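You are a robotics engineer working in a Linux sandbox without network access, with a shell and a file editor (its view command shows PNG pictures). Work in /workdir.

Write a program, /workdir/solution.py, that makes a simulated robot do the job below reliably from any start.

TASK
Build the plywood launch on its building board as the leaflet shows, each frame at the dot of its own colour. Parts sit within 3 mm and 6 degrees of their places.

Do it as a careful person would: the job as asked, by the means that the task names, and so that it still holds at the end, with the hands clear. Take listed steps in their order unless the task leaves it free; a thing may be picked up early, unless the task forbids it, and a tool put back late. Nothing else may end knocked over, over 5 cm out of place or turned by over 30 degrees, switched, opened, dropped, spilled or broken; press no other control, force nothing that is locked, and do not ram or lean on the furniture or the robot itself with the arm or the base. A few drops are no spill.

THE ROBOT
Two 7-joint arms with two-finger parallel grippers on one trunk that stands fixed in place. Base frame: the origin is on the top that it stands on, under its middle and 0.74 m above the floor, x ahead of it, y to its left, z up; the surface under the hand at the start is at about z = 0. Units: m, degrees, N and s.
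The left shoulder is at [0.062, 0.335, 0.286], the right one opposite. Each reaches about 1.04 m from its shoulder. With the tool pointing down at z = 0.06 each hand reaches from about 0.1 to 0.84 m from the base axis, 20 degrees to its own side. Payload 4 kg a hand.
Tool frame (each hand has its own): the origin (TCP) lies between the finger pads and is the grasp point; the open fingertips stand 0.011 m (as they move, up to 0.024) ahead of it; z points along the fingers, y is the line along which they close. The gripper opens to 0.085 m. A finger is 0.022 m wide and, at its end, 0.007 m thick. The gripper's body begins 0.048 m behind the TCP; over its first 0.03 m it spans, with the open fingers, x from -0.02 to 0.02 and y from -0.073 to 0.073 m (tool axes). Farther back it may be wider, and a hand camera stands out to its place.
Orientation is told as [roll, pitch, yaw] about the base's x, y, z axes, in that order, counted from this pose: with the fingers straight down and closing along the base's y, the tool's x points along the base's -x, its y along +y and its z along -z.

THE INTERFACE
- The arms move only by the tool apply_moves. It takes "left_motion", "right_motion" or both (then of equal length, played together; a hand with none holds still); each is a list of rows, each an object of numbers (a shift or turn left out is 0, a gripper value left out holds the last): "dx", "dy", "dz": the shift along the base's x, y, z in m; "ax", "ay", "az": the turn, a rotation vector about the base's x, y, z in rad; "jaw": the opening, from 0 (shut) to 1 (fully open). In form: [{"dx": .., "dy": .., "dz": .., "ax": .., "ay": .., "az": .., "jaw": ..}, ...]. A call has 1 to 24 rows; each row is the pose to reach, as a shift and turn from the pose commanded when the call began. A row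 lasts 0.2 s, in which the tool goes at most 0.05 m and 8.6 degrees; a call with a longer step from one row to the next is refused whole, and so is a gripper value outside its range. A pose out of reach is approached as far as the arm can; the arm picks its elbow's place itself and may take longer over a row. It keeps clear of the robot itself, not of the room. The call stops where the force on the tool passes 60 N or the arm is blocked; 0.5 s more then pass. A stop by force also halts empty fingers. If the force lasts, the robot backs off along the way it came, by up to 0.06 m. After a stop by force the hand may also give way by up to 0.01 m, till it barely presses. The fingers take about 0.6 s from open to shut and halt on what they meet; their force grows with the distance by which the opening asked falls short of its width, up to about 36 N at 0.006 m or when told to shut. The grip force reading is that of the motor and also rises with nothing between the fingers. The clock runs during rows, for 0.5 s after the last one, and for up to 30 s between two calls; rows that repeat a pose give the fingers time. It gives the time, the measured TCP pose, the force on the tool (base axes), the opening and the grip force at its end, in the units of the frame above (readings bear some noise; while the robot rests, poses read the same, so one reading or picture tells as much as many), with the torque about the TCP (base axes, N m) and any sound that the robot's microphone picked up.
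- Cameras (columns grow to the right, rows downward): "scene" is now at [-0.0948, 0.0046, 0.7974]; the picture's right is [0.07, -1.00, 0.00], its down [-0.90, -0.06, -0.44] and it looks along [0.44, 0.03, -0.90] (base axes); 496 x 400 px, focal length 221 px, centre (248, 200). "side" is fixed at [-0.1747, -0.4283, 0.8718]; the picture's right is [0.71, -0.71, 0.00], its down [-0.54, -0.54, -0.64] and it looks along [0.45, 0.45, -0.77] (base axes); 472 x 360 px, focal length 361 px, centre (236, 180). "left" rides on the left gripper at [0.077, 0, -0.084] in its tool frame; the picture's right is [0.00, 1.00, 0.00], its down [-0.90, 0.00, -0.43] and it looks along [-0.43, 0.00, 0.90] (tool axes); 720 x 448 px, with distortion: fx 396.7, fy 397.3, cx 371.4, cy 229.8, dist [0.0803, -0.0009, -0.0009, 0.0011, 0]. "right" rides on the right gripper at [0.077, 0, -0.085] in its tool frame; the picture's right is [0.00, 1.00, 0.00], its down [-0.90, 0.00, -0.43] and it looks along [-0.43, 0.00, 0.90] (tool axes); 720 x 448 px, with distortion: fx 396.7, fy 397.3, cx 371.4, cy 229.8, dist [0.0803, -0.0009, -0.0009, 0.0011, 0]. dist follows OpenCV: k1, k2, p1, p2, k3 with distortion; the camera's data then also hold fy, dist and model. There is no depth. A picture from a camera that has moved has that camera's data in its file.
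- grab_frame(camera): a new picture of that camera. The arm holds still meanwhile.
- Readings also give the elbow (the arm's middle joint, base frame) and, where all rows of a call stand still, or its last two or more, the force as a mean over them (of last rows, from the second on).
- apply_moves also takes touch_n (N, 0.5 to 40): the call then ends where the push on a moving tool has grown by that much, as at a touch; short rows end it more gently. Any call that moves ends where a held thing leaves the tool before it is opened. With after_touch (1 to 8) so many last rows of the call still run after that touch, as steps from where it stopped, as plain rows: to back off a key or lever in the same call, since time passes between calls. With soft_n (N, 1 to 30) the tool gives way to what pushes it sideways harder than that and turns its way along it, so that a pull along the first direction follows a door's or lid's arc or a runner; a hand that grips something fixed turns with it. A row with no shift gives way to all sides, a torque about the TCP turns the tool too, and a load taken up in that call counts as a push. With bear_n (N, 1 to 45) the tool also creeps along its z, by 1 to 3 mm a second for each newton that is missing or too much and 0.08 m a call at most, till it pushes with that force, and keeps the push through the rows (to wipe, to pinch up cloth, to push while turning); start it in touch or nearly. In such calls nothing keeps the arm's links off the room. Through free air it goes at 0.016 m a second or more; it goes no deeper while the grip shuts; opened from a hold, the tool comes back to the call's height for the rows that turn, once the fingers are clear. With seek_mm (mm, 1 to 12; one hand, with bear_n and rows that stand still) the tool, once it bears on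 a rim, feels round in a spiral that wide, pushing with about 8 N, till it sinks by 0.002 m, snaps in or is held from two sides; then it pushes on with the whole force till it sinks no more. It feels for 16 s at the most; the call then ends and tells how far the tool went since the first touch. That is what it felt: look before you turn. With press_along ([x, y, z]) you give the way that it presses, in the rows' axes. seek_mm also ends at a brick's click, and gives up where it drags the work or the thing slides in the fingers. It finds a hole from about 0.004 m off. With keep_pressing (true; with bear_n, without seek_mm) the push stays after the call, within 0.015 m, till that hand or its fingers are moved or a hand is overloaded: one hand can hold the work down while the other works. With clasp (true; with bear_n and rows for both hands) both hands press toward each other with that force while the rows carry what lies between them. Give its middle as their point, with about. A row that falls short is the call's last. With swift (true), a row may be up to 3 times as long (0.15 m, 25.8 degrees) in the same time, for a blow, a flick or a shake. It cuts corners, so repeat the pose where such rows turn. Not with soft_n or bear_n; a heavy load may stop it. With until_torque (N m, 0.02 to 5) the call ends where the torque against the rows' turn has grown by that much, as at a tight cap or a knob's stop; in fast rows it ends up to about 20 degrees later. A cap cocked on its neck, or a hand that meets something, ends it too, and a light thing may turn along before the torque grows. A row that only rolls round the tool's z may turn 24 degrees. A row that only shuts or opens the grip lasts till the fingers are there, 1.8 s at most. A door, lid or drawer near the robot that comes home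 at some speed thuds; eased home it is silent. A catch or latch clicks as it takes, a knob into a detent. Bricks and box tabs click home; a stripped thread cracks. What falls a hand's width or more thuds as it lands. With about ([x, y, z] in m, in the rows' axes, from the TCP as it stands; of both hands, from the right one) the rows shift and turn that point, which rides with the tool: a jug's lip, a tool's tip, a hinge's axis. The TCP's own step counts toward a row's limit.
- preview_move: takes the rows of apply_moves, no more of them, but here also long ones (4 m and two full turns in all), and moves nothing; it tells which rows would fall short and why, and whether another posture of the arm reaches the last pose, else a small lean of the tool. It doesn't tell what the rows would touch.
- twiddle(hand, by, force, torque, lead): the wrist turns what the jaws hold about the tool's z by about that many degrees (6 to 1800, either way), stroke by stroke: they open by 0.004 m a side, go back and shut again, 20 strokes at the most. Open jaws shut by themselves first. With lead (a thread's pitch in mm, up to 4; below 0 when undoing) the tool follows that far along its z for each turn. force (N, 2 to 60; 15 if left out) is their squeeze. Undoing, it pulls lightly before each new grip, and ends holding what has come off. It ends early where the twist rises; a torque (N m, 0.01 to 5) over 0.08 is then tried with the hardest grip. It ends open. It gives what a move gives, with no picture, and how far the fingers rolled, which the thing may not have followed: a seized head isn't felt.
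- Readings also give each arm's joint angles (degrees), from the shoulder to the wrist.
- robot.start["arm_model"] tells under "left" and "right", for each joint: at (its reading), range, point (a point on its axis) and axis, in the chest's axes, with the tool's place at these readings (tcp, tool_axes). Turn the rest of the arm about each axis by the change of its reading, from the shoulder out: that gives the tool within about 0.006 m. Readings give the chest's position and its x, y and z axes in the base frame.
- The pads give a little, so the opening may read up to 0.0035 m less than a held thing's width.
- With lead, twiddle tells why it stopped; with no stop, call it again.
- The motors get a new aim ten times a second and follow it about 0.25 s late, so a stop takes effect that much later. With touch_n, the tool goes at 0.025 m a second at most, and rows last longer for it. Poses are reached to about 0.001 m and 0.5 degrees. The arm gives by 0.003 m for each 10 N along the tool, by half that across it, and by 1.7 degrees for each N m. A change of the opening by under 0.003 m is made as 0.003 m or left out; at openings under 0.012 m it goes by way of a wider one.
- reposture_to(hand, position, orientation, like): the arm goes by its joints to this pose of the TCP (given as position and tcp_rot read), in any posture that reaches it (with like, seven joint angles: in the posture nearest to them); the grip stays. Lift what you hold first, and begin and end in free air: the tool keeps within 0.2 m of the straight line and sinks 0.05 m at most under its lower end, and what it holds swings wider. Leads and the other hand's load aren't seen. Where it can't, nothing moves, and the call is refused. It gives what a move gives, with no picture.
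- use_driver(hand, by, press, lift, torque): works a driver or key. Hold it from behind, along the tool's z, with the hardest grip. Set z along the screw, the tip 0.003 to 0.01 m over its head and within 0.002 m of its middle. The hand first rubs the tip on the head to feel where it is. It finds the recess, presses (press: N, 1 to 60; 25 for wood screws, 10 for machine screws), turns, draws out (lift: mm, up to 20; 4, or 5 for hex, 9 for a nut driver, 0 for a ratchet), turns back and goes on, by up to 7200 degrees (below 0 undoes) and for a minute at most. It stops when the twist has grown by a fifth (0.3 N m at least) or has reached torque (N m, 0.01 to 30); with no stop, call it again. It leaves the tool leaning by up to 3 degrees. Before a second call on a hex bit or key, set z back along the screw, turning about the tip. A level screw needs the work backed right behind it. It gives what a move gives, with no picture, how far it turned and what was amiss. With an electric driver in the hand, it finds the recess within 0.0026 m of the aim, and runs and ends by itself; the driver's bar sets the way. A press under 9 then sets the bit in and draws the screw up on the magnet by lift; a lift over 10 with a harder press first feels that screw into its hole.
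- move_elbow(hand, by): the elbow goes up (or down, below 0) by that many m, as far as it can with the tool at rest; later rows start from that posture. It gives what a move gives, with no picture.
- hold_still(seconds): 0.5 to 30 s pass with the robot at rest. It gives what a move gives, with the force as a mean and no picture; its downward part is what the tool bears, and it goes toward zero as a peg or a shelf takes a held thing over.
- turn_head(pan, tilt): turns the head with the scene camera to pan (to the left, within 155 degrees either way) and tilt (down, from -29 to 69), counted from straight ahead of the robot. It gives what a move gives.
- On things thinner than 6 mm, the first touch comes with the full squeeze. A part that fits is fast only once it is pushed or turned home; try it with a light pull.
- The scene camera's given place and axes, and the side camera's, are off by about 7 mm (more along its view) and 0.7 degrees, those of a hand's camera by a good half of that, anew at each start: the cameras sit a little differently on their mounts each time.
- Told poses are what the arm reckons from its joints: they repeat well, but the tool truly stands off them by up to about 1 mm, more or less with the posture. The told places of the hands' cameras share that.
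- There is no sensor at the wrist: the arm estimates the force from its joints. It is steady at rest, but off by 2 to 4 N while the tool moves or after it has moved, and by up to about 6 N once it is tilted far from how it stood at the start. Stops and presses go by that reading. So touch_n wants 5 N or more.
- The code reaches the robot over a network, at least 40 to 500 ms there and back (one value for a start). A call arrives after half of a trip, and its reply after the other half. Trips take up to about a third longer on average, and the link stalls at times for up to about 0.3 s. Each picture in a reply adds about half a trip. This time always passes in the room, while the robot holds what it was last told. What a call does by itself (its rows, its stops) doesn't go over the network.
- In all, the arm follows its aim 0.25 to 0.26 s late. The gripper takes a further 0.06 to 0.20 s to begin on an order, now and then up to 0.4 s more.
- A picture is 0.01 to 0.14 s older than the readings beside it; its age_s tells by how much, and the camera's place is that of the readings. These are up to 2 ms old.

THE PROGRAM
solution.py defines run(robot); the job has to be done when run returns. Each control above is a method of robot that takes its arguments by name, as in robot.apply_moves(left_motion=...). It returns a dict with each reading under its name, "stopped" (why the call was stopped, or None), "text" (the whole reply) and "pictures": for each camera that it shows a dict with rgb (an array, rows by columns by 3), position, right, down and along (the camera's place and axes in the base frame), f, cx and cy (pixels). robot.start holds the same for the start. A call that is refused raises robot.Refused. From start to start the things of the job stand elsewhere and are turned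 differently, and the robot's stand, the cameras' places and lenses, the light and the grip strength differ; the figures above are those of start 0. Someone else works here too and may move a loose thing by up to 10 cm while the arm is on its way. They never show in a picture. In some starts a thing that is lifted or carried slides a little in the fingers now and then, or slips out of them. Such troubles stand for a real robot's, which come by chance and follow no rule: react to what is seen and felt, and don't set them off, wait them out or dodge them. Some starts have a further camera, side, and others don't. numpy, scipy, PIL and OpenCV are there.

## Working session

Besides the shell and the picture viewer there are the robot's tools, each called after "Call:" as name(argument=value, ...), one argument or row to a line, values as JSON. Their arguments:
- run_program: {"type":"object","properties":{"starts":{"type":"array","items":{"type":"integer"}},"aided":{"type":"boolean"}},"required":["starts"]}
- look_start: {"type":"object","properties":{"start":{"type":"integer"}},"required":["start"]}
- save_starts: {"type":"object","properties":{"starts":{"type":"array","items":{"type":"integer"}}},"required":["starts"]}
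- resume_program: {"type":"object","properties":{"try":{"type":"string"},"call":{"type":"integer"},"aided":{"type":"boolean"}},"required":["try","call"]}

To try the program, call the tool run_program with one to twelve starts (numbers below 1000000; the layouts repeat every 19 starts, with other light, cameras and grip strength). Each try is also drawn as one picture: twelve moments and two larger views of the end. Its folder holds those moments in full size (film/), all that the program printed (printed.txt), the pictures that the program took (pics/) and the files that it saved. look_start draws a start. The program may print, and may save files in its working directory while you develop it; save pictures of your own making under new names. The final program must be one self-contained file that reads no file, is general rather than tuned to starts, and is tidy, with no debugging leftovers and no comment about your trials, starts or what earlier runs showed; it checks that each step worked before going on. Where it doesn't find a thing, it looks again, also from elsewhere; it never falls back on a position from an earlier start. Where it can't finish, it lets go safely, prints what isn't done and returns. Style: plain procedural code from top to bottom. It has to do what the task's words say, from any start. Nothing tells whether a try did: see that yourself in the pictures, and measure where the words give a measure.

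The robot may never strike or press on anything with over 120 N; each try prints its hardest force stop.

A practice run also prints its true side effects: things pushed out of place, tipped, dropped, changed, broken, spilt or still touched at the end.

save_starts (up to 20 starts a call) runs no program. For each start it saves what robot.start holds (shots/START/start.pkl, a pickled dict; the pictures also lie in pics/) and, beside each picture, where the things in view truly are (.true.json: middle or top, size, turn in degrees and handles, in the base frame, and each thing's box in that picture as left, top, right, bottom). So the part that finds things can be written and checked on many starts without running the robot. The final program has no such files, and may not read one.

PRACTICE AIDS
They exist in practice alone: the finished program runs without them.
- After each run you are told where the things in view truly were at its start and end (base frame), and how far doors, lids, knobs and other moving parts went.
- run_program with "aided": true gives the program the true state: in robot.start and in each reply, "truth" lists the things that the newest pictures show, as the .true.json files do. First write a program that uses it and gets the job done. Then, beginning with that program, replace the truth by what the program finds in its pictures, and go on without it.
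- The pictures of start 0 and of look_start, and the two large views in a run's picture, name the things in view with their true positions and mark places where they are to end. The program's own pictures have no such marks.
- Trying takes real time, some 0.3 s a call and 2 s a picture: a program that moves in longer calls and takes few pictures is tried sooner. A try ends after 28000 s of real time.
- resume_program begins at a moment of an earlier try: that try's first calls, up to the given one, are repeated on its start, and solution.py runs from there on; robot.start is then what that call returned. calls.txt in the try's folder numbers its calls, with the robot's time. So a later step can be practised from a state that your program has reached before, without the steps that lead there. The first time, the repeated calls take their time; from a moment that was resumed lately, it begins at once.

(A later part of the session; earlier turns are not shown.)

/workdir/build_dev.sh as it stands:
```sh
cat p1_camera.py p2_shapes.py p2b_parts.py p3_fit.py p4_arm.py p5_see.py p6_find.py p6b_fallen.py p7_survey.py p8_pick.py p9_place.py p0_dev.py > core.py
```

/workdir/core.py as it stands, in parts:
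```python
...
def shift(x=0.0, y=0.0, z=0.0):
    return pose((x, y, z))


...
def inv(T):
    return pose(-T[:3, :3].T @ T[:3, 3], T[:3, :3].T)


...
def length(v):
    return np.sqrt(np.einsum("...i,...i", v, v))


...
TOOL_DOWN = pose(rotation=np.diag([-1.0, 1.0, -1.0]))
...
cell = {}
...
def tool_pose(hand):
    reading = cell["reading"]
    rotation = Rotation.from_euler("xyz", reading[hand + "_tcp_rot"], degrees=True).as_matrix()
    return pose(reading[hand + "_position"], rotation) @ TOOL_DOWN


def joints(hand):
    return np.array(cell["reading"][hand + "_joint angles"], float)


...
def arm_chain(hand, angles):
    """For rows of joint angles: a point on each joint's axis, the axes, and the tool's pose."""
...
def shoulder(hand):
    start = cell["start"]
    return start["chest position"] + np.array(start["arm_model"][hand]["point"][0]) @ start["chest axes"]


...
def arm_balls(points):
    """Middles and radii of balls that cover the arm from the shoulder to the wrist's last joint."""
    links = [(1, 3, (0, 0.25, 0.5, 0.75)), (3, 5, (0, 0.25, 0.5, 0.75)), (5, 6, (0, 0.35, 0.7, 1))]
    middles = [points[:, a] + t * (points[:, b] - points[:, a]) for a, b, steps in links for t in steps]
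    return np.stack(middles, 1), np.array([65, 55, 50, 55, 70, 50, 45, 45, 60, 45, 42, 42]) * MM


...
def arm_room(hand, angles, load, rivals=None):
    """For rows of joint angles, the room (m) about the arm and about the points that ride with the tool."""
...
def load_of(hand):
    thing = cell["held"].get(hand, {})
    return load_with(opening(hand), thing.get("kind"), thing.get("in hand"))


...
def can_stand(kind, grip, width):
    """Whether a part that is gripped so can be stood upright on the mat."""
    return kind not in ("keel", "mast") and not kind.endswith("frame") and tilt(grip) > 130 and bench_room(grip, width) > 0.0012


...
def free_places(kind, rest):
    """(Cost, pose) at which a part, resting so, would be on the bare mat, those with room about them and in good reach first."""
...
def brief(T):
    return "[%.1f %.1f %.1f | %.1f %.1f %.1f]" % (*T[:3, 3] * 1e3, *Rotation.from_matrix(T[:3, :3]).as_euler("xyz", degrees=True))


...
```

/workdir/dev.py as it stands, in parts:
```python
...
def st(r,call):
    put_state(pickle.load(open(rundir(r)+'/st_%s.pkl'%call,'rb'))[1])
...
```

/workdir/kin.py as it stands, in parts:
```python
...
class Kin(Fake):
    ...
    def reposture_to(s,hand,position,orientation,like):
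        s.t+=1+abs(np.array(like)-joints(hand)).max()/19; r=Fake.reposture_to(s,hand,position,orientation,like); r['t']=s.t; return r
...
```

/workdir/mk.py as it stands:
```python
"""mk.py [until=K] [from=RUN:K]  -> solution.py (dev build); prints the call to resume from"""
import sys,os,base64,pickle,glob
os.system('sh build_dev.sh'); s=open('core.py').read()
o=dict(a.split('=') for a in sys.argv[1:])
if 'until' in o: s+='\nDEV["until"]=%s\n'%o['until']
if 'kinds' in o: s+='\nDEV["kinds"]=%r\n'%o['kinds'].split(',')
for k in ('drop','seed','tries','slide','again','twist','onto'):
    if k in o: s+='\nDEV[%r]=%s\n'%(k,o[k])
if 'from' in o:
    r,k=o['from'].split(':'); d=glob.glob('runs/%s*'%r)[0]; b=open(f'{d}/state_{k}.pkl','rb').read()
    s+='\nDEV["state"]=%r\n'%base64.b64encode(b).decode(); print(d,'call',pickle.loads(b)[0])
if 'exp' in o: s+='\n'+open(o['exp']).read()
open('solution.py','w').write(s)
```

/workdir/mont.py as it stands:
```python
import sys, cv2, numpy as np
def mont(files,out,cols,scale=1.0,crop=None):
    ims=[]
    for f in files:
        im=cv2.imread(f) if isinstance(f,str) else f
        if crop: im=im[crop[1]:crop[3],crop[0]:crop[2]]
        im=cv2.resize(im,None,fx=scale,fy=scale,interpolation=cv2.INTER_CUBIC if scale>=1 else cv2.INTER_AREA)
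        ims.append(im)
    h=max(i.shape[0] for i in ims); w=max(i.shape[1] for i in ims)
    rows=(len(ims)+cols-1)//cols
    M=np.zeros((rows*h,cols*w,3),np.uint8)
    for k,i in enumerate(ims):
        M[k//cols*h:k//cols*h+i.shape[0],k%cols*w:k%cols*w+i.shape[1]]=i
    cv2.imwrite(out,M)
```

Call:
run_program(
  starts=[171,173,178,180,183,186],
)

```text
start 171: the program ran to its end; ended at 2679 s after 1030 calls; force stops 0; side effects: none; picture: runs/028_start171/film.png
truly, at the start (base frame, m): plywood keel middle [0.445, 0.067, 0.035], turned -90.0 degrees; red dot frame middle [0.235, 0.405, 0.039], turned -90.0 degrees; orange dot frame middle [0.365, 0.3, 0.035], turned -90.0 degrees; yellow dot frame middle [0.365, 0.353, 0.039], turned -90.0 degrees; green dot frame middle [0.235, 0.3, 0.039], turned -90.0 degrees; blue dot frame middle [0.365, 0.405, 0.035], turned -90.0 degrees; purple dot frame middle [0.235, 0.353, 0.039], turned -90.0 degrees; ballast saddle middle [0.458, 0.325, 0.011], turned 11.0 degrees; ballast saddle middle [0.454, 0.45, 0.011], turned 138.0 degrees; deck stringer middle [0.477, 0.142, 0.008], turned -93.0 degrees; deck stringer middle [0.4, 0.07, 0.015], turned -90.0 degrees; aft deck middle [0.286, -0.241, 0.016], turned -97.0 degrees; fore deck middle [0.546, -0.222, 0.009], turned -135.0 degrees; wheelhouse middle [0.167, -0.155, 0.022], turned -9.0 degrees; wheelhouse roof middle [0.053, -0.226, 0.012], turned -177.0 degrees; ship funnel middle [0.089, 0.246, 0.021], turned 64.0 degrees
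truly, at the end (base frame, m): plywood keel middle [0.24, 0.068, 0.043], turned -90.0 degrees; red dot frame middle [0.24, 0.205, 0.047], turned 90.0 degrees; orange dot frame middle [0.24, 0.155, 0.043], turned 90.0 degrees; yellow dot frame middle [0.24, 0.105, 0.047], turned 90.0 degrees; green dot frame middle [0.24, 0.055, 0.047], turned -90.0 degrees; blue dot frame middle [0.24, 0.005, 0.043], turned -90.0 degrees; purple dot frame middle [0.24, -0.041, 0.047], turned -92.0 degrees; ballast saddle middle [0.24, 0.13, 0.045], turned -90.0 degrees; ballast saddle middle [0.24, 0.081, 0.045], turned 90.0 degrees; deck stringer middle [0.262, 0.106, 0.066], turned -90.0 degrees; deck stringer middle [0.218, 0.105, 0.066], turned 90.0 degrees; aft deck middle [0.286, -0.241, 0.016], turned -97.0 degrees; fore deck middle [0.546, -0.222, 0.009], turned -135.0 degrees; wheelhouse middle [0.167, -0.155, 0.022], turned -9.0 degrees; wheelhouse roof middle [0.053, -0.226, 0.012], turned -177.0 degrees; ship funnel middle [0.089, 0.246, 0.021], turned 64.0 degrees
the red frame slipped out of the fingers
the orange frame slipped out of the fingers
the yellow frame slipped out of the fingers
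the green frame slipped out of the fingers
the blue frame slipped out of the fingers
the purple frame slipped out of the fingers
the saddle slipped out of the fingers
the saddle isn't where it was
the stringer slipped out of the fingers
t 2678.7 calls 1030 real 1959

start 173: the program ran to its end; ended at 1646 s after 675 calls; force stops 0; side effects: none; picture: runs/028_start173/film.png
truly, at the start (base frame, m): plywood keel middle [0.495, 0.017, 0.035], turned -90.0 degrees; red dot frame middle [0.285, 0.355, 0.039], turned -90.0 degrees; orange dot frame middle [0.415, 0.25, 0.035], turned -90.0 degrees; yellow dot frame middle [0.415, 0.303, 0.039], turned -90.0 degrees; green dot frame middle [0.285, 0.25, 0.039], turned -90.0 degrees; blue dot frame middle [0.415, 0.355, 0.035], turned -90.0 degrees; purple dot frame middle [0.285, 0.303, 0.039], turned -90.0 degrees; ballast saddle middle [0.104, 0.17, 0.011], turned 98.0 degrees; ballast saddle middle [0.507, 0.218, 0.011], turned -151.0 degrees; deck stringer middle [0.261, 0.067, 0.015], turned 23.0 degrees; deck stringer middle [0.594, -0.167, 0.008], turned -7.0 degrees; aft deck middle [0.395, -0.256, 0.016], turned -85.0 degrees; fore deck middle [0.653, -0.285, 0.009], turned 7.0 degrees; wheelhouse middle [0.17, -0.04, 0.022], turned -164.0 degrees; wheelhouse roof middle [0.163, -0.261, 0.012], turned 62.0 degrees; ship funnel middle [0.374, 0.438, 0.021], turned -44.0 degrees
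truly, at the end (base frame, m): plywood keel middle [0.29, 0.017, 0.043], turned -90.0 degrees; red dot frame middle [0.29, 0.155, 0.047], turned -89.0 degrees; orange dot frame middle [0.29, 0.105, 0.043], turned -89.0 degrees; yellow dot frame middle [0.29, 0.054, 0.047], turned -91.0 degrees; green dot frame middle [0.29, 0.005, 0.047], turned -89.0 degrees; blue dot frame middle [0.29, -0.045, 0.043], turned -89.0 degrees; purple dot frame middle [0.29, -0.092, 0.047], turned 90.0 degrees; ballast saddle middle [0.29, 0.031, 0.045], turned -90.0 degrees; ballast saddle middle [0.29, 0.08, 0.045], turned 90.0 degrees; deck stringer middle [0.312, 0.056, 0.066], turned -90.0 degrees; deck stringer middle [0.268, 0.055, 0.066], turned 90.0 degrees; aft deck middle [0.395, -0.256, 0.016], turned -85.0 degrees; fore deck middle [0.653, -0.285, 0.009], turned 7.0 degrees; wheelhouse middle [0.17, -0.04, 0.022], turned -164.0 degrees; wheelhouse roof middle [0.163, -0.261, 0.012], turned 62.0 degrees; ship funnel middle [0.374, 0.438, 0.021], turned -44.0 degrees
the keel slipped out of the fingers
the yellow frame slipped out of the fingers
the purple frame slipped out of the fingers
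the saddle isn't where it was
the stringer slipped out of the fingers
t 1645.5 calls 675 real 1206

start 178: the program ran to its end; ended at 1426 s after 706 calls; force stops 0; side effects: none; picture: runs/028_start178/film.png
truly, at the start (base frame, m): plywood keel middle [0.445, 0.067, 0.035], turned -90.0 degrees; red dot frame middle [0.235, 0.405, 0.039], turned -90.0 degrees; orange dot frame middle [0.365, 0.3, 0.035], turned -90.0 degrees; yellow dot frame middle [0.365, 0.353, 0.039], turned -90.0 degrees; green dot frame middle [0.235, 0.3, 0.039], turned -90.0 degrees; blue dot frame middle [0.365, 0.405, 0.035], turned -90.0 degrees; purple dot frame middle [0.235, 0.353, 0.039], turned -90.0 degrees; ballast saddle middle [0.542, 0.447, 0.011], turned -22.0 degrees; ballast saddle middle [0.473, 0.432, 0.011], turned -154.0 degrees; deck stringer middle [0.329, -0.018, 0.008], turned -89.0 degrees; deck stringer middle [0.402, 0.019, 0.014], turned 87.0 degrees; aft deck middle [0.283, -0.248, 0.016], turned 5.0 degrees; fore deck middle [0.562, -0.236, 0.009], turned -94.0 degrees; wheelhouse middle [0.41, -0.174, 0.022], turned -19.0 degrees; wheelhouse roof middle [0.063, -0.221, 0.012], turned -100.0 degrees; ship funnel middle [0.064, 0.087, 0.021], turned 163.0 degrees
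truly, at the end (base frame, m): plywood keel middle [0.24, 0.067, 0.043], turned -90.0 degrees; red dot frame middle [0.24, 0.205, 0.047], turned -93.0 degrees; orange dot frame middle [0.24, 0.155, 0.043], turned 90.0 degrees; yellow dot frame middle [0.24, 0.105, 0.047], turned -91.0 degrees; green dot frame middle [0.24, 0.055, 0.047], turned -94.0 degrees; blue dot frame middle [0.24, 0.005, 0.043], turned -90.0 degrees; purple dot frame middle [0.24, -0.042, 0.047], turned 90.0 degrees; ballast saddle middle [0.24, 0.13, 0.045], turned 90.0 degrees; ballast saddle middle [0.24, 0.081, 0.045], turned 90.0 degrees; deck stringer middle [0.262, 0.105, 0.066], turned 90.0 degrees; deck stringer middle [0.218, 0.105, 0.066], turned -90.0 degrees; aft deck middle [0.283, -0.248, 0.016], turned 5.0 degrees; fore deck middle [0.562, -0.236, 0.009], turned -94.0 degrees; wheelhouse middle [0.41, -0.174, 0.022], turned -19.0 degrees; wheelhouse roof middle [0.063, -0.221, 0.012], turned -100.0 degrees; ship funnel middle [0.064, 0.087, 0.021], turned 163.0 degrees
the green frame slipped out of the fingers
the blue frame slipped out of the fingers
the saddle slipped out of the fingers
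the saddle isn't where it was
the saddle slipped out of the fingers
t 1425.5 calls 706 real 1192

start 180: the program ran to its end; ended at 2057 s after 759 calls; force stops 0; side effects: la frame4 is still touched; la stringer0 is still touched; picture: runs/028_start180/film.png
truly, at the start (base frame, m): plywood keel middle [0.395, 0.017, 0.035], turned -90.0 degrees; red dot frame middle [0.185, 0.355, 0.039], turned -90.0 degrees; orange dot frame middle [0.315, 0.25, 0.035], turned -90.0 degrees; yellow dot frame middle [0.315, 0.303, 0.039], turned -90.0 degrees; green dot frame middle [0.185, 0.25, 0.039], turned -90.0 degrees; blue dot frame middle [0.315, 0.355, 0.035], turned -90.0 degrees; purple dot frame middle [0.185, 0.303, 0.039], turned -90.0 degrees; ballast saddle middle [0.39, 0.209, 0.011], turned -106.0 degrees; ballast saddle middle [0.404, 0.352, 0.011], turned -1.0 degrees; deck stringer middle [0.083, 0.086, 0.008], turned 89.0 degrees; deck stringer middle [0.159, -0.088, 0.015], turned 7.0 degrees; aft deck middle [0.279, -0.256, 0.016], turned -99.0 degrees; fore deck middle [0.475, -0.285, 0.009], turned -63.0 degrees; wheelhouse middle [0.322, -0.123, 0.022], turned 174.0 degrees; wheelhouse roof middle [0.101, -0.198, 0.012], turned -35.0 degrees; ship funnel middle [0.299, 0.188, 0.021], turned -139.0 degrees
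truly, at the end (base frame, m): plywood keel middle [0.19, 0.017, 0.043], turned -90.0 degrees; red dot frame middle [0.19, 0.156, 0.047], turned -90.0 degrees; orange dot frame middle [0.526, 0.374, 0.031], turned -45.0 degrees; yellow dot frame middle [0.19, 0.055, 0.047], turned 90.0 degrees; green dot frame middle [0.054, 0.036, 0.029], turned 30.0 degrees; blue dot frame middle [0.315, 0.355, 0.035], turned -90.0 degrees; purple dot frame middle [0.185, 0.303, 0.039], turned -90.0 degrees; ballast saddle middle [0.39, 0.209, 0.011], turned -106.0 degrees; ballast saddle middle [0.404, 0.352, 0.011], turned -1.0 degrees; deck stringer middle [0.091, 0.086, 0.062], turned 90.0 degrees; deck stringer middle [0.398, 0.455, 0.008], turned 0.0 degrees; aft deck middle [0.279, -0.256, 0.016], turned -99.0 degrees; fore deck middle [0.475, -0.285, 0.009], turned -63.0 degrees; wheelhouse middle [0.322, -0.123, 0.022], turned 174.0 degrees; wheelhouse roof middle [0.101, -0.198, 0.012], turned -35.0 degrees; ship funnel middle [0.299, 0.188, 0.021], turned -139.0 degrees
as no way that the robot takes
the right arm has no way that the robot takes
the right arm has no way that the robot takes
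the right arm has no way that the robot takes
the right arm has no way that the robot takes
the green frame slipped out of the fingers
the green frame lay badly, so room was made about it
there is no free place for the stringer
there is no free place for the stringer
there is no free place for the stringer
there is no free place for the stringer
there is no free place for the stringer
there is no free place for the stringer
there is no free place for the stringer
there is no free place for the stringer
there is no free place for the stringer
there is no free place for the stringer
there is no free place for the stringer
there is no free place for the stringer
there is no free place for the stringer
there is no free place for the stringer
there is no free place for the stringer
there is no free place for the stringer
there is no free place for the stringer
there is no free place for the stringer
there is no free place for the stringer
there is no free place for the stringer
there is no free place for the stringer
there is no free place for the stringer
there is no free place for the stringer
there is no free place for the stringer
there is no free place for the stringer
there is no free place for the stringer
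there is no free place for the stringer
there is no free place for the stringer
there is no free place for the stringer
there is no free place for the stringer
there is no free place for the stringer
there is no free place for the stringer
there is no free place for the stringer
there is no free place for the stringer
there is no free place for the stringer
there is no free place for the stringer
there is no free place for the stringer
there is no free place for the stringer
there is no free place for the stringer
there is no free place for the stringer
there is no free place for the stringer
there is no free place for the stringer
there is no free place for the stringer
there is no free place for the stringer
there is no free place for the stringer
there is no free place for the stringer
there is no free place for the stringer
there is no free place for the stringer
there is no free place for the stringer
there is no free place for the stringer
there is no free place for the stringer
there is no free place for the stringer
there is no free place for the stringer
there is no free place for the stringer
t 2056.7 calls 759 real 2376

start 183: the program ran to its end; ended at 1692 s after 725 calls; force stops 0; side effects: none; picture: runs/028_start183/film.png
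truly, at the start (base frame, m): plywood keel middle [0.395, -0.083, 0.035], turned -90.0 degrees; red dot frame middle [0.185, 0.255, 0.039], turned -90.0 degrees; orange dot frame middle [0.315, 0.15, 0.035], turned -90.0 degrees; yellow dot frame middle [0.315, 0.203, 0.039], turned -90.0 degrees; green dot frame middle [0.185, 0.15, 0.039], turned -90.0 degrees; blue dot frame middle [0.315, 0.255, 0.035], turned -90.0 degrees; purple dot frame middle [0.185, 0.203, 0.039], turned -90.0 degrees; ballast saddle middle [0.562, 0.237, 0.011], turned -163.0 degrees; ballast saddle middle [0.216, 0.325, 0.011], turned -58.0 degrees; deck stringer middle [0.423, -0.053, 0.008], turned -94.0 degrees; deck stringer middle [0.35, -0.08, 0.015], turned -90.0 degrees; aft deck middle [0.282, -0.339, 0.016], turned -126.0 degrees; fore deck middle [0.498, -0.367, 0.009], turned -94.0 degrees; wheelhouse middle [0.062, -0.224, 0.022], turned -123.0 degrees; wheelhouse roof middle [0.072, -0.433, 0.012], turned 4.0 degrees; ship funnel middle [0.408, 0.216, 0.021], turned 172.0 degrees
truly, at the end (base frame, m): plywood keel middle [0.19, -0.083, 0.043], turned -90.0 degrees; red dot frame middle [0.19, 0.055, 0.047], turned 90.0 degrees; orange dot frame middle [0.19, 0.005, 0.043], turned -90.0 degrees; yellow dot frame middle [0.19, -0.045, 0.047], turned 91.0 degrees; green dot frame middle [0.19, -0.095, 0.047], turned -89.0 degrees; blue dot frame middle [0.19, -0.146, 0.043], turned 90.0 degrees; purple dot frame middle [0.19, -0.192, 0.047], turned 90.0 degrees; ballast saddle middle [0.19, -0.02, 0.045], turned -89.0 degrees; ballast saddle middle [0.19, -0.071, 0.045], turned 90.0 degrees; deck stringer middle [0.212, -0.045, 0.066], turned -90.0 degrees; deck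 stringer middle [0.168, -0.046, 0.066], turned 90.0 degrees; aft deck middle [0.282, -0.339, 0.016], turned -126.0 degrees; fore deck middle [0.498, -0.367, 0.009], turned -94.0 degrees; wheelhouse middle [0.062, -0.224, 0.022], turned -123.0 degrees; wheelhouse roof middle [0.072, -0.433, 0.012], turned 4.0 degrees; ship funnel middle [0.408, 0.216, 0.021], turned 172.0 degrees
the red frame slipped out of the fingers
the orange frame slipped out of the fingers
the green frame slipped out of the fingers
the saddle slipped out of the fingers
the stringer slipped out of the fingers
t 1691.9 calls 725 real 1368

start 186: the program ran to its end; ended at 1464 s after 665 calls; force stops 0; side effects: none; picture: runs/028_start186/film.png
truly, at the start (base frame, m): plywood keel middle [0.445, 0.067, 0.035], turned -90.0 degrees; red dot frame middle [0.235, 0.405, 0.039], turned -90.0 degrees; orange dot frame middle [0.365, 0.3, 0.035], turned -90.0 degrees; yellow dot frame middle [0.365, 0.353, 0.039], turned -90.0 degrees; green dot frame middle [0.235, 0.3, 0.039], turned -90.0 degrees; blue dot frame middle [0.365, 0.405, 0.035], turned -90.0 degrees; purple dot frame middle [0.235, 0.353, 0.039], turned -90.0 degrees; ballast saddle middle [0.225, 0.473, 0.011], turned 57.0 degrees; ballast saddle middle [0.442, 0.271, 0.011], turned 84.0 degrees; deck stringer middle [0.226, -0.03, 0.015], turned -23.0 degrees; deck stringer middle [0.186, 0.25, 0.008], turned -179.0 degrees; aft deck middle [0.261, -0.239, 0.016], turned -109.0 degrees; fore deck middle [0.608, -0.212, 0.009], turned -116.0 degrees; wheelhouse middle [0.11, 0.12, 0.022], turned -117.0 degrees; wheelhouse roof middle [0.048, -0.195, 0.012], turned 103.0 degrees; ship funnel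 middle [0.483, 0.223, 0.021], turned -180.0 degrees
truly, at the end (base frame, m): plywood keel middle [0.24, 0.067, 0.043], turned -90.0 degrees; red dot frame middle [0.24, 0.205, 0.047], turned -90.0 degrees; orange dot frame middle [0.24, 0.155, 0.043], turned -90.0 degrees; yellow dot frame middle [0.24, 0.105, 0.047], turned -90.0 degrees; green dot frame middle [0.24, 0.055, 0.047], turned -90.0 degrees; blue dot frame middle [0.24, 0.005, 0.043], turned -90.0 degrees; purple dot frame middle [0.24, -0.042, 0.047], turned 90.0 degrees; ballast saddle middle [0.24, 0.132, 0.045], turned 90.0 degrees; ballast saddle middle [0.24, 0.081, 0.045], turned 91.0 degrees; deck stringer middle [0.262, 0.105, 0.066], turned -90.0 degrees; deck stringer middle [0.218, 0.106, 0.066], turned 90.0 degrees; aft deck middle [0.261, -0.239, 0.016], turned -109.0 degrees; fore deck middle [0.608, -0.212, 0.009], turned -116.0 degrees; wheelhouse middle [0.11, 0.12, 0.022], turned -117.0 degrees; wheelhouse roof middle [0.048, -0.195, 0.012], turned 103.0 degrees; ship funnel middle [0.459, 0.207, 0.021], turned -169.0 degrees
the orange frame slipped out of the fingers
the saddle slipped out of the fingers
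the saddle slipped out of the fingers
the stringer slipped out of the fingers
t 1463.6 calls 665 real 1260
```

```bash
cd /workdir; python3 sm.py 028_start180 | cut -c1-420 | head -8; grep -v -E "  view|  held|  miss|dump|close |down |shut |SKIP" runs/028_start180/notes.txt | awk '/=== part 2 /,0' | cut -c1-250 | awk '!s[substr($0,11)]++' | head -60
```

```text
028_start180
   127 2 orange frame: g4/0 D [0.87 -145,243,63,180,0,5] N(yellow frame False 0.33) [0.76 -148,127,5,0,9,180] g4/11 H0 !207 right arm has no way that robot takes! A [0.93 -240,320,62,180,0,-180] g4/10 H0 !271 right arm has no way that robot takes! A [0.88 -218,338,63,-180,0,45] g4/10 H0 !332 right arm has no way that robot takes! A [0.87 -219,337,63,-180,0,45] g4/10 H0 !387 right arm has no way that robot takes! A [0
   637 4 green frame: g4/2 D [0.7 103,-114,2,-1,40,-62] N(stringer False 0.44) [0.96 68,-105,3,-92,0,-1] g10/19 P(11,-3) [0.69 108,-118,3,0,36,-60] g10/19 N(aside stringer) g10/19 !759 there is no free place for stringer! !759 there is no free place for stringer! !759 there is no free place for stringer! !759 there is no free place for stringer! !759 there is no free place for stringer! !759 there is no free place fo
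   759 5 blue frame: !759 there is no free place for stringer! !759 there is no free place for stringer! !759 there is no free place for stringer! !759 there is no free place for stringer! !759 there is no free place for stringer! !759 there is no free place for stringer! !759 there is no free place for stringer! !759 there is no free place for stringer! SKIP
   759 6 purple frame: !759 there is no free place for stringer! !759 there is no free place for stringer! !759 there is no free place for stringer! !759 there is no free place for stringer! !759 there is no free place for stringer! !759 there is no free place for stringer! !759 there is no free place for stringer! !759 there is no free place for stringer! SKIP
   759 7 saddle: !759 there is no free place for stringer! !759 there is no free place for stringer! !759 there is no free place for stringer! !759 there is no free place for stringer! !759 there is no free place for stringer! !759 there is no free place for stringer! !759 there is no free place for stringer! !759 there is no free place for stringer! SKIP
   759 8 saddle: !759 there is no free place for stringer! !759 there is no free place for stringer! !759 there is no free place for stringer! !759 there is no free place for stringer! !759 there is no free place for stringer! !759 there is no free place for stringer! !759 there is no free place for stringer! !759 there is no free place for stringer! SKIP
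   759 9 stringer: !759 there is no free place for stringer! !759 there is no free place for stringer! !759 there is no free place for stringer! !759 there is no free place for stringer! !759 there is no free place for stringer! !759 there is no free place for stringer! !759 there is no free place for stringer! !759 there is no free place for stringer! SKIP
 127  261 === part 2 orange frame call 127 real 213
 127  261 grip orange frame left cost 0.3 [0.0 0.0 70.0 | 0.0 0.0 90.0] w 4.0 20.0
 139  277 DROP orange frame 2.00 [-138.7 134.5 95.8 | -6.1 10.9 179.4]
 140  278 LOST None 0.016 [315.1 306.7 164.1 | 169.0 -6.0 0.7]
 141  280 then None 0.016
 141  280 TROUBLE the orange frame slipped out of the fingers
 150  301 fallen orange frame 0.82 [-145.6 242.1 62.4 | -180.0 -0.1 4.8] borne 0.70
 159  345 closer orange frame True 0.87 [-145.1 242.7 62.8 | 179.9 -0.0 4.8] borne 1.11 
 159  345 NEIGHBOUR yellow frame False 0.33
 168  387 fallen yellow frame 0.83 [-148.4 126.4 5.4 | -0.1 -8.0 -0.1] borne 0.57
 178  433 closer yellow frame False 0.76 [-147.7 126.8 4.7 | -0.1 8.6 179.9] borne 0.80 
 178  433 grip orange frame left cost 10.8 [0.0 19.4 -10.0 | 180.0 0.0 -90.0] w 4.0 20.0
 189  475 way out [0.0 0.0 0.0 | 0.0 0.0 0.0]
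 192  478 meet 0.2 [0.0 0.0 70.0 | 0.0 0.0 90.0] 0.004 [109.4 174.9 252.6 | 101.7 57.0 95.7] [ -6.  41.  -1. 127. -80.  85. 110.] [-29.  59.  -4. 132. -67.  89. -48.]
 200  494 refusal it found no way there; nothing moved
 200  494 refused right [-52.   6.   1. 102.  -0.  72.   3.] [-29.  59.  -4. 132. -67.  89. -48.]
 202  495 refused right [-52.   4.   1.  90.  -0.  86.   3.] [-29.  59.  -4. 132. -67.  89. -48.]
 204  496 refused right [-51.   4.   2.  76.  -0. 100.   3.] [-29.  59.  -4. 132. -67.  89. -48.]
 205  496 refused right [-51.   4.   2.  76.  -0. 100.   3.] [-29.  45.  -5. 135. -68.  94. -59.]
 207  498 refused right [-50.   8.   3.  58.  -0. 115.   3.] [-29.  59.  -4. 132. -67.  89. -48.]
 207  498 TROUBLE the right arm has no way that the robot takes
 208  501 aside orange frame [-240.0 319.4 62.0 | 180.0 0.0 -0.0]
 230  563 fallen orange frame 0.8 [-240.5 320.3 62.7 | 180.0 0.1 -179.9] borne 0.74
 245  612 closer orange frame True 0.93 [-240.4 320.5 62.5 | 180.0 0.0 -179.8] borne 0.78 
 245  612 grip orange frame left cost 10.4 [-0.0 -9.7 -10.0 | 180.0 0.0 -90.0] w 4.0 20.0
 256  646 meet 0.2 [0.0 0.0 70.0 | 0.0 0.0 90.0] 0.004 [109.4 174.9 252.6 | 101.7 57.0 95.7] [ -6.  43.  -0. 131. -79.  85. 116.] [-29.  59.  -4. 132. -67.  89. -48.]
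 264  660 refused right [-49.   6.   4. 102.  -0.  73.   3.] [-29.  59.  -4. 132. -67.  89. -48.]
 266  662 refused right [-49.   4.   4.  90.  -0.  86.   3.] [-29.  59.  -4. 132. -67.  89. -48.]
 268  663 refused right [-48.   4.   5.  76.  -0. 100.   3.] [-29.  59.  -4. 132. -67.  89. -48.]
 269  663 refused right [-48.   4.   5.  76.  -0. 100.   3.] [-29.  45.  -5. 135. -68.  94. -59.]
 271  665 refused right [-48.   7.   6.  58.  -1. 115.   3.] [-29.  59.  -4. 132. -67.  89. -48.]
 272  668 aside orange frame [-216.9 336.9 62.0 | -180.0 0.0 -135.0]
 292  718 fallen orange frame 0.81 [-218.0 337.8 63.2 | 180.0 -0.0 -134.5] borne 0.71
 304  767 closer orange frame True 0.88 [-218.3 338.1 62.9 | -180.0 -0.0 45.4] borne 1.04 
 304  767 grip orange frame left cost 10.4 [0.0 9.7 -10.0 | 180.0 0.0 90.0] w 4.0 20.0
 317  802 meet 0.2 [0.0 0.0 70.0 | 0.0 0.0 90.0] 0.004 [109.4 174.9 252.6 | 101.7 57.0 95.7] [ -6.  41.  -1. 128. -79.  85. -68.] [-29.  59.  -4. 132. -67.  89. -48.]
 325  817 refused right [-52.   6.   0. 102.  -0.  73.   2.] [-29.  59.  -4. 132. -67.  89. -48.]
 327  818 refused right [-52.   4.   0.  90.  -0.  86.   2.] [-29.  59.  -4. 132. -67.  89. -48.]
 329  820 refused right [-51.   4.   1.  76.  -0. 100.   2.] [-29.  59.  -4. 132. -67.  89. -48.]
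 330  820 refused right [-51.   4.   2.  76.  -0. 100.   2.] [-29.  45.  -5. 135. -68.  94. -59.]
 332  822 refused right [-51.   8.   2.  58.  -0. 115.   3.] [-29.  59.  -4. 132. -67.  89. -48.]
 333  825 aside orange frame [-216.9 336.9 62.0 | 180.0 0.0 45.0]
 352  867 fallen orange frame 0.79 [-218.4 337.2 62.9 | 179.9 -0.1 -135.0] borne 0.72
 361  913 closer orange frame True 0.87 [-218.6 337.2 63.0 | -180.0 -0.0 45.0] borne 0.99 
 380  956 refused right [-50.   6.   3. 102.  -0.  72.   3.] [-29.  59.  -4. 132. -67.  89. -48.]
 382  958 refused right [-49.   4.   3.  90.  -0.  86.   3.] [-29.  59.  -4. 132. -67.  89. -48.]
 384  960 refused right [-49.   4.   4.  76.  -0. 100.   3.] [-29.  59.  -4. 132. -67.  89. -48.]
 387  961 refused right [-48.   7.   5.  58.  -1. 115.   3.] [-29.  59.  -4. 132. -67.  89. -48.]
 407 1008 fallen orange frame 0.82 [-218.3 337.0 62.9 | -180.0 -0.0 -134.8] borne 0.72
 419 1054 closer orange frame True 0.86 [-218.4 337.2 62.7 | -180.0 0.1 45.1] borne 0.91 
 439 1105 refused right [-52.   6.   1. 102.  -0.  73.   3.] [-29.  59.  -4. 132. -67.  89. -48.]
 444 1108 refused right [-50.   4.   2.  76.  -0. 100.   3.] [-29.  45.  -5. 135. -68.  94. -59.]
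 446 1110 refused right [-50.   8.   3.  58.  -1. 115.   3.] [-29.  59.  -4. 132. -67.  89. -48.]
 466 1158 fallen orange frame 0.81 [-217.7 337.0 63.0 | 180.0 -0.1 -135.0] borne 0.77
 475 1204 closer orange frame True 0.87 [-217.8 337.1 62.8 | -180.0 -0.0 45.0] borne 0.97 
 496 1257 refused right [-49.   6.   4. 102.  -1.  72.   3.] [-29.  59.  -4. 132. -67.  89. -48.]
 527 1317 fallen orange frame 0.82 [-218.4 338.0 62.6 | 180.0 0.1 45.1] borne 0.62
 541 1379 closer orange frame True 0.85 [-218.3 338.2 62.7 | 180.0 -0.1 -134.8] borne 0.98 
 565 1436 refused right [-51.   4.   1.  90.  -0.  86.   3.] [-29.  59.  -4. 132. -67.  89. -48.]
 570 1439 === part 3 yellow frame call 570 real 1211
```

```bash
cd /workdir && grep -v -E "  view|  held|  miss|dump|SKIP" runs/028_start180/notes.txt | awk '/=== part 4 /,0' | cut -c1-200 | awk '!s[substr($0,11)]++' | sed -n 12,30p; ls runs/028_start180/st_7*; cat > q.py <<'EOF'
from dev import *
import core,collections,time
core.note=lambda *a: print(*a)
st('028_start180',759); [(hand,thing)]=cell['held'].items(); k,ih,w=thing['kind'],thing['in hand'],thing['width']
print(hand,brief(inv(ih)@TOOL_DOWN),can_stand(k,inv(ih),w))
for rest in (np.eye(4),shift(z=load_of(hand)[:, 2].max()) @ TOOL_DOWN @ ih):
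    P=free_places(k,rest); print(len(P),sum(length(T[:3, 3] - shoulder(hand)) < 0.8 for c,T in P))
    C=collections.Counter((int(round((inv(cell['board'])@T)[0,3]*10)),int(round((inv(cell['board'])@T)[1,3]*10))) for c,T in P); print(sorted(C.items()))
for t in cell['things']:
    if t['pose'] is not None: print(t['kind'],np.round((inv(cell['board'])@t['pose'])[:2,3]*1e3),end='; ')
EOF
OMP_NUM_THREADS=1 python3 q.py
```

```text
 683 1748 closer green frame False 0.7 [103.0 -113.9 2.5 | -0.7 39.9 -61.6] borne 0.78 
 683 1748 NEIGHBOUR stringer False 0.44
 692 1797 fallen stringer 0.94 [67.7 -105.2 3.7 | 90.0 0.0 179.4] borne 2.32
 705 1842 closer stringer True 0.96 [67.8 -105.1 2.7 | -92.0 -0.1 -0.6] borne 2.22 
 705 1842 grip stringer right cost 19.2 [-0.0 -21.4 10.0 | 90.0 0.0 0.0] w 10.0 26.0
 705 1842 shove green frame right [66.7 -120.3 25.4 | 0.0 0.0 -16.4] [11. -3. -0.]
 711 1892   touched None [-0.1 -0.3 -0.7 | 0.2 0.1 -0.4] [2.0, -0.3, -0.2]
 712 1893   slid None [0.4 0.2 -0.1 | -0.2 0.0 0.0] [2.1, 1.1, -0.6]
 714 1896 TROUBLE the green frame lay badly, so room was made about it
 728 1940 fallen green frame 0.63 [108.2 -117.9 5.5 | 0.9 -35.3 118.9] borne 0.72
 745 2012 closer green frame False 0.69 [107.9 -117.8 2.7 | -0.5 36.2 -60.1] borne 0.74 
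 745 2012 NEIGHBOUR aside stringer
 749 2046 close stringer 0.99 [1.5 -0.5 -0.2 | 0.0 -0.0 -0.0] 
 751 2048 close stringer 1.0 [-0.0 -0.7 0.1 | 0.0 0.0 0.0] 
 755 2052 down None [-0.3 -0.1 0.7 | -0.0 -0.1 -0.2] [1.5, 1.6, -0.6]
 756 2053 shut 0.0101 38.0 [1.1, 1.3, -1.5]
 756 2053 way out [0.0 0.0 0.0 | 0.0 0.0 0.0]
 759 2057 TROUBLE there is no free place for the stringer
 759 2057 === part 5 blue frame call 759 real 2351
runs/028_start180/st_705.pkl
runs/028_start180/st_714.pkl
runs/028_start180/st_745.pkl
runs/028_start180/st_759.pkl
right [-0.0 -21.4 10.0 | 90.0 0.0 0.0] False
138 40
[((-4, -2), 2), ((-4, -1), 6), ((-4, 0), 6), ((-4, 1), 6), ((-4, 2), 8), ((-4, 3), 6), ((-3, -2), 6), ((-3, -1), 20), ((-3, 0), 14), ((-3, 1), 14), ((-3, 2), 14), ((-3, 3), 12), ((-2, 1), 6), ((-2, 2), 6), ((-2, 3), 2), ((-1, 3), 4), ((4, 2), 4), ((5, 2), 2)]
99 13
[((-4, -1), 8), ((-4, 0), 5), ((-4, 1), 6), ((-4, 2), 8), ((-4, 3), 6), ((-3, -2), 3), ((-3, -1), 15), ((-3, 0), 12), ((-3, 1), 12), ((-3, 2), 16), ((-3, 3), 6), ((-2, 3), 2)]
keel [138.   0.]; red frame [-0.  0.]; orange frame [-219.  338.]; yellow frame [100.  -0.]; green frame [ 108. -118.]; blue frame [-200.  125.]; purple frame [-149.   -5.]; saddle [-197.  214.]; saddle [-54. 200.]; stringer [-300.  210.]; aft deck [411.  89.]; fore deck [440. 282.]; funnel [-33. 109.]; wheelhouse [278. 132.]; roof [353. -91.]; bollard [447. -23.]; bollard [ 37. -76.]; mast [-15. 190.]; 
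```

```bash
cd /workdir && cp runs/028_start180/st_192.pkl runs/028_start180/state_x.pkl && sed -n 190,202p runs/028_start180/calls.txt | tr '\n' ';' && cat > x3.py <<'EOF'
def experiment():
    r = cell["robot"]; q = np.array([-29, 59, -4, 132, -67, 89, -48.]); T = arm_chain("right", q[None])[2][0]
    print("left", joints("left"), "right", joints("right"), brief(T))
    print("room", arm_room("right", q[None], load_of("right")), "balls", np.round(arm_balls(arm_chain("right", q[None])[0])[0][0] * 1e3).tolist())
    now = tool_pose("right"); way = np.r_[T[:3, 3] - now[:3, 3], Rotation.from_matrix(T[:3, :3] @ now[:3, :3].T).as_rotvec()]
    print(r.preview_move(right_motion=[dict(zip(("dx", "dy", "dz", "ax", "ay", "az"), (way * k / 4).tolist())) for k in range(1, 5)])["text"][:600])
    q0 = joints("right")
    for f in (0.5, 0.7, 0.8, 0.9, 0.95, 1.0):
        p = q0 + f * (q - q0); G = arm_chain("right", p[None])[2][0]
        rot = Rotation.from_matrix(G[:3, :3] @ TOOL_DOWN[:3, :3]).as_euler("xyz", degrees=True)
        try:
            cell["reading"] = r.reposture_to(hand="right", position=G[:3, 3].tolist(), orientation=rot.tolist(), like=p.tolist()); print(f, "ok", joints("right"))
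        except r.Refused as e:
            print(f, e, np.round(rot), np.round(p))
EOF
python3 mk.py from=028_start180:x exp=x3.py
```

```text
190 475.8 s apply_moves;191 477.2 s apply_moves;192 478.2 s apply_moves;193 483.0 s apply_moves;194 484.4 s apply_moves;195 486.2 s reposture_to;196 488.0 s reposture_to;197 489.9 s reposture_to;198 491.6 s reposture_to;199 493.5 s reposture_to;200 495.1 s apply_moves;201 496.5 s apply_moves;202 498.2 s apply_moves;runs/028_start180 call 192
```

Call:
resume_program(
  try="028_start180",
  call=199,
)

```text
start 180: the program ran to its end; ended at 502 s after 7 calls; force stops 0; side effects: la frame2 is still touched; picture: runs/029_start180/film.png
truly, at the start (base frame, m): plywood keel middle [0.395, 0.017, 0.035], turned -90.0 degrees; red dot frame middle [0.185, 0.355, 0.039], turned -90.0 degrees; orange dot frame middle [0.315, 0.25, 0.035], turned -90.0 degrees; yellow dot frame middle [0.315, 0.303, 0.039], turned -90.0 degrees; green dot frame middle [0.185, 0.25, 0.039], turned -90.0 degrees; blue dot frame middle [0.315, 0.355, 0.035], turned -90.0 degrees; purple dot frame middle [0.185, 0.303, 0.039], turned -90.0 degrees; ballast saddle middle [0.39, 0.209, 0.011], turned -106.0 degrees; ballast saddle middle [0.404, 0.352, 0.011], turned -1.0 degrees; deck stringer middle [0.083, 0.086, 0.008], turned 89.0 degrees; deck stringer middle [0.159, -0.088, 0.015], turned 7.0 degrees; aft deck middle [0.279, -0.256, 0.016], turned -99.0 degrees; fore deck middle [0.475, -0.285, 0.009], turned -63.0 degrees; wheelhouse middle [0.322, -0.123, 0.022], turned 174.0 degrees; wheelhouse roof middle [0.101, -0.198, 0.012], turned -35.0 degrees; ship funnel middle [0.299, 0.188, 0.021], turned -139.0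 degrees
truly, at the end (base frame, m): plywood keel middle [0.19, 0.017, 0.043], turned -90.0 degrees; red dot frame middle [0.19, 0.155, 0.047], turned -90.0 degrees; orange dot frame middle [0.36, 0.015, 0.248], turned 6.0 degrees; yellow dot frame middle [0.315, 0.307, 0.038], turned -90.0 degrees; green dot frame middle [0.185, 0.25, 0.039], turned -90.0 degrees; blue dot frame middle [0.315, 0.355, 0.035], turned -90.0 degrees; purple dot frame middle [0.185, 0.303, 0.039], turned -90.0 degrees; ballast saddle middle [0.39, 0.209, 0.011], turned -106.0 degrees; ballast saddle middle [0.404, 0.352, 0.011], turned -1.0 degrees; deck stringer middle [0.083, 0.086, 0.008], turned 89.0 degrees; deck stringer middle [0.398, 0.455, 0.008], turned 0.0 degrees; aft deck middle [0.279, -0.256, 0.016], turned -99.0 degrees; fore deck middle [0.475, -0.285, 0.009], turned -63.0 degrees; wheelhouse middle [0.322, -0.123, 0.022], turned 174.0 degrees; wheelhouse roof middle [0.101, -0.198, 0.012], turned -35.0 degrees; ship funnel middle [0.299, 0.188, 0.021], turned -139.0 degrees
left [ -6.7  41.   -2.  126.9 -79.7  84.6 109.9] right [-51.9   5.8   0.6 101.8  -0.1  72.5   2.5] [352.7 -153.4 229.9 | 82.3 33.0 171.8]
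room [0.04523018] balls [[57.0, -335.0, 286.0], [136.0, -378.0, 340.0], [215.0, -422.0, 394.0], [294.0, -466.0, 449.0], [373.0, -509.0, 503.0], [362.0, -497.0, 426.0], [352.0, -485.0, 349.0], [342.0, -472.0, 272.0], [331.0, -460.0, 195.0], [335.0, -402.0, 202.0], [339.0, -344.0, 208.0], [343.0, -294.0, 214.0]]
every row is in reach
0.5 ok [-39.9  32.4  -1.3 116.9 -33.7  80.8 -22.5]
0.7 ok [-35.9  43.1  -2.7 123.  -47.   84.  -33. ]
0.8 ok [-33.9  48.5  -3.6 125.8 -53.5  85.5 -38.1]
0.9 ok [-31.2  53.8  -3.4 129.  -60.4  87.5 -42.7]
0.95 ok [-30.   56.3  -3.8 130.2 -63.6  88.3 -45.7]
1.0 ok [-29.1  58.6  -4.2 131.9 -66.9  88.8 -48.4]
t 501.9 calls 199 real 128
```

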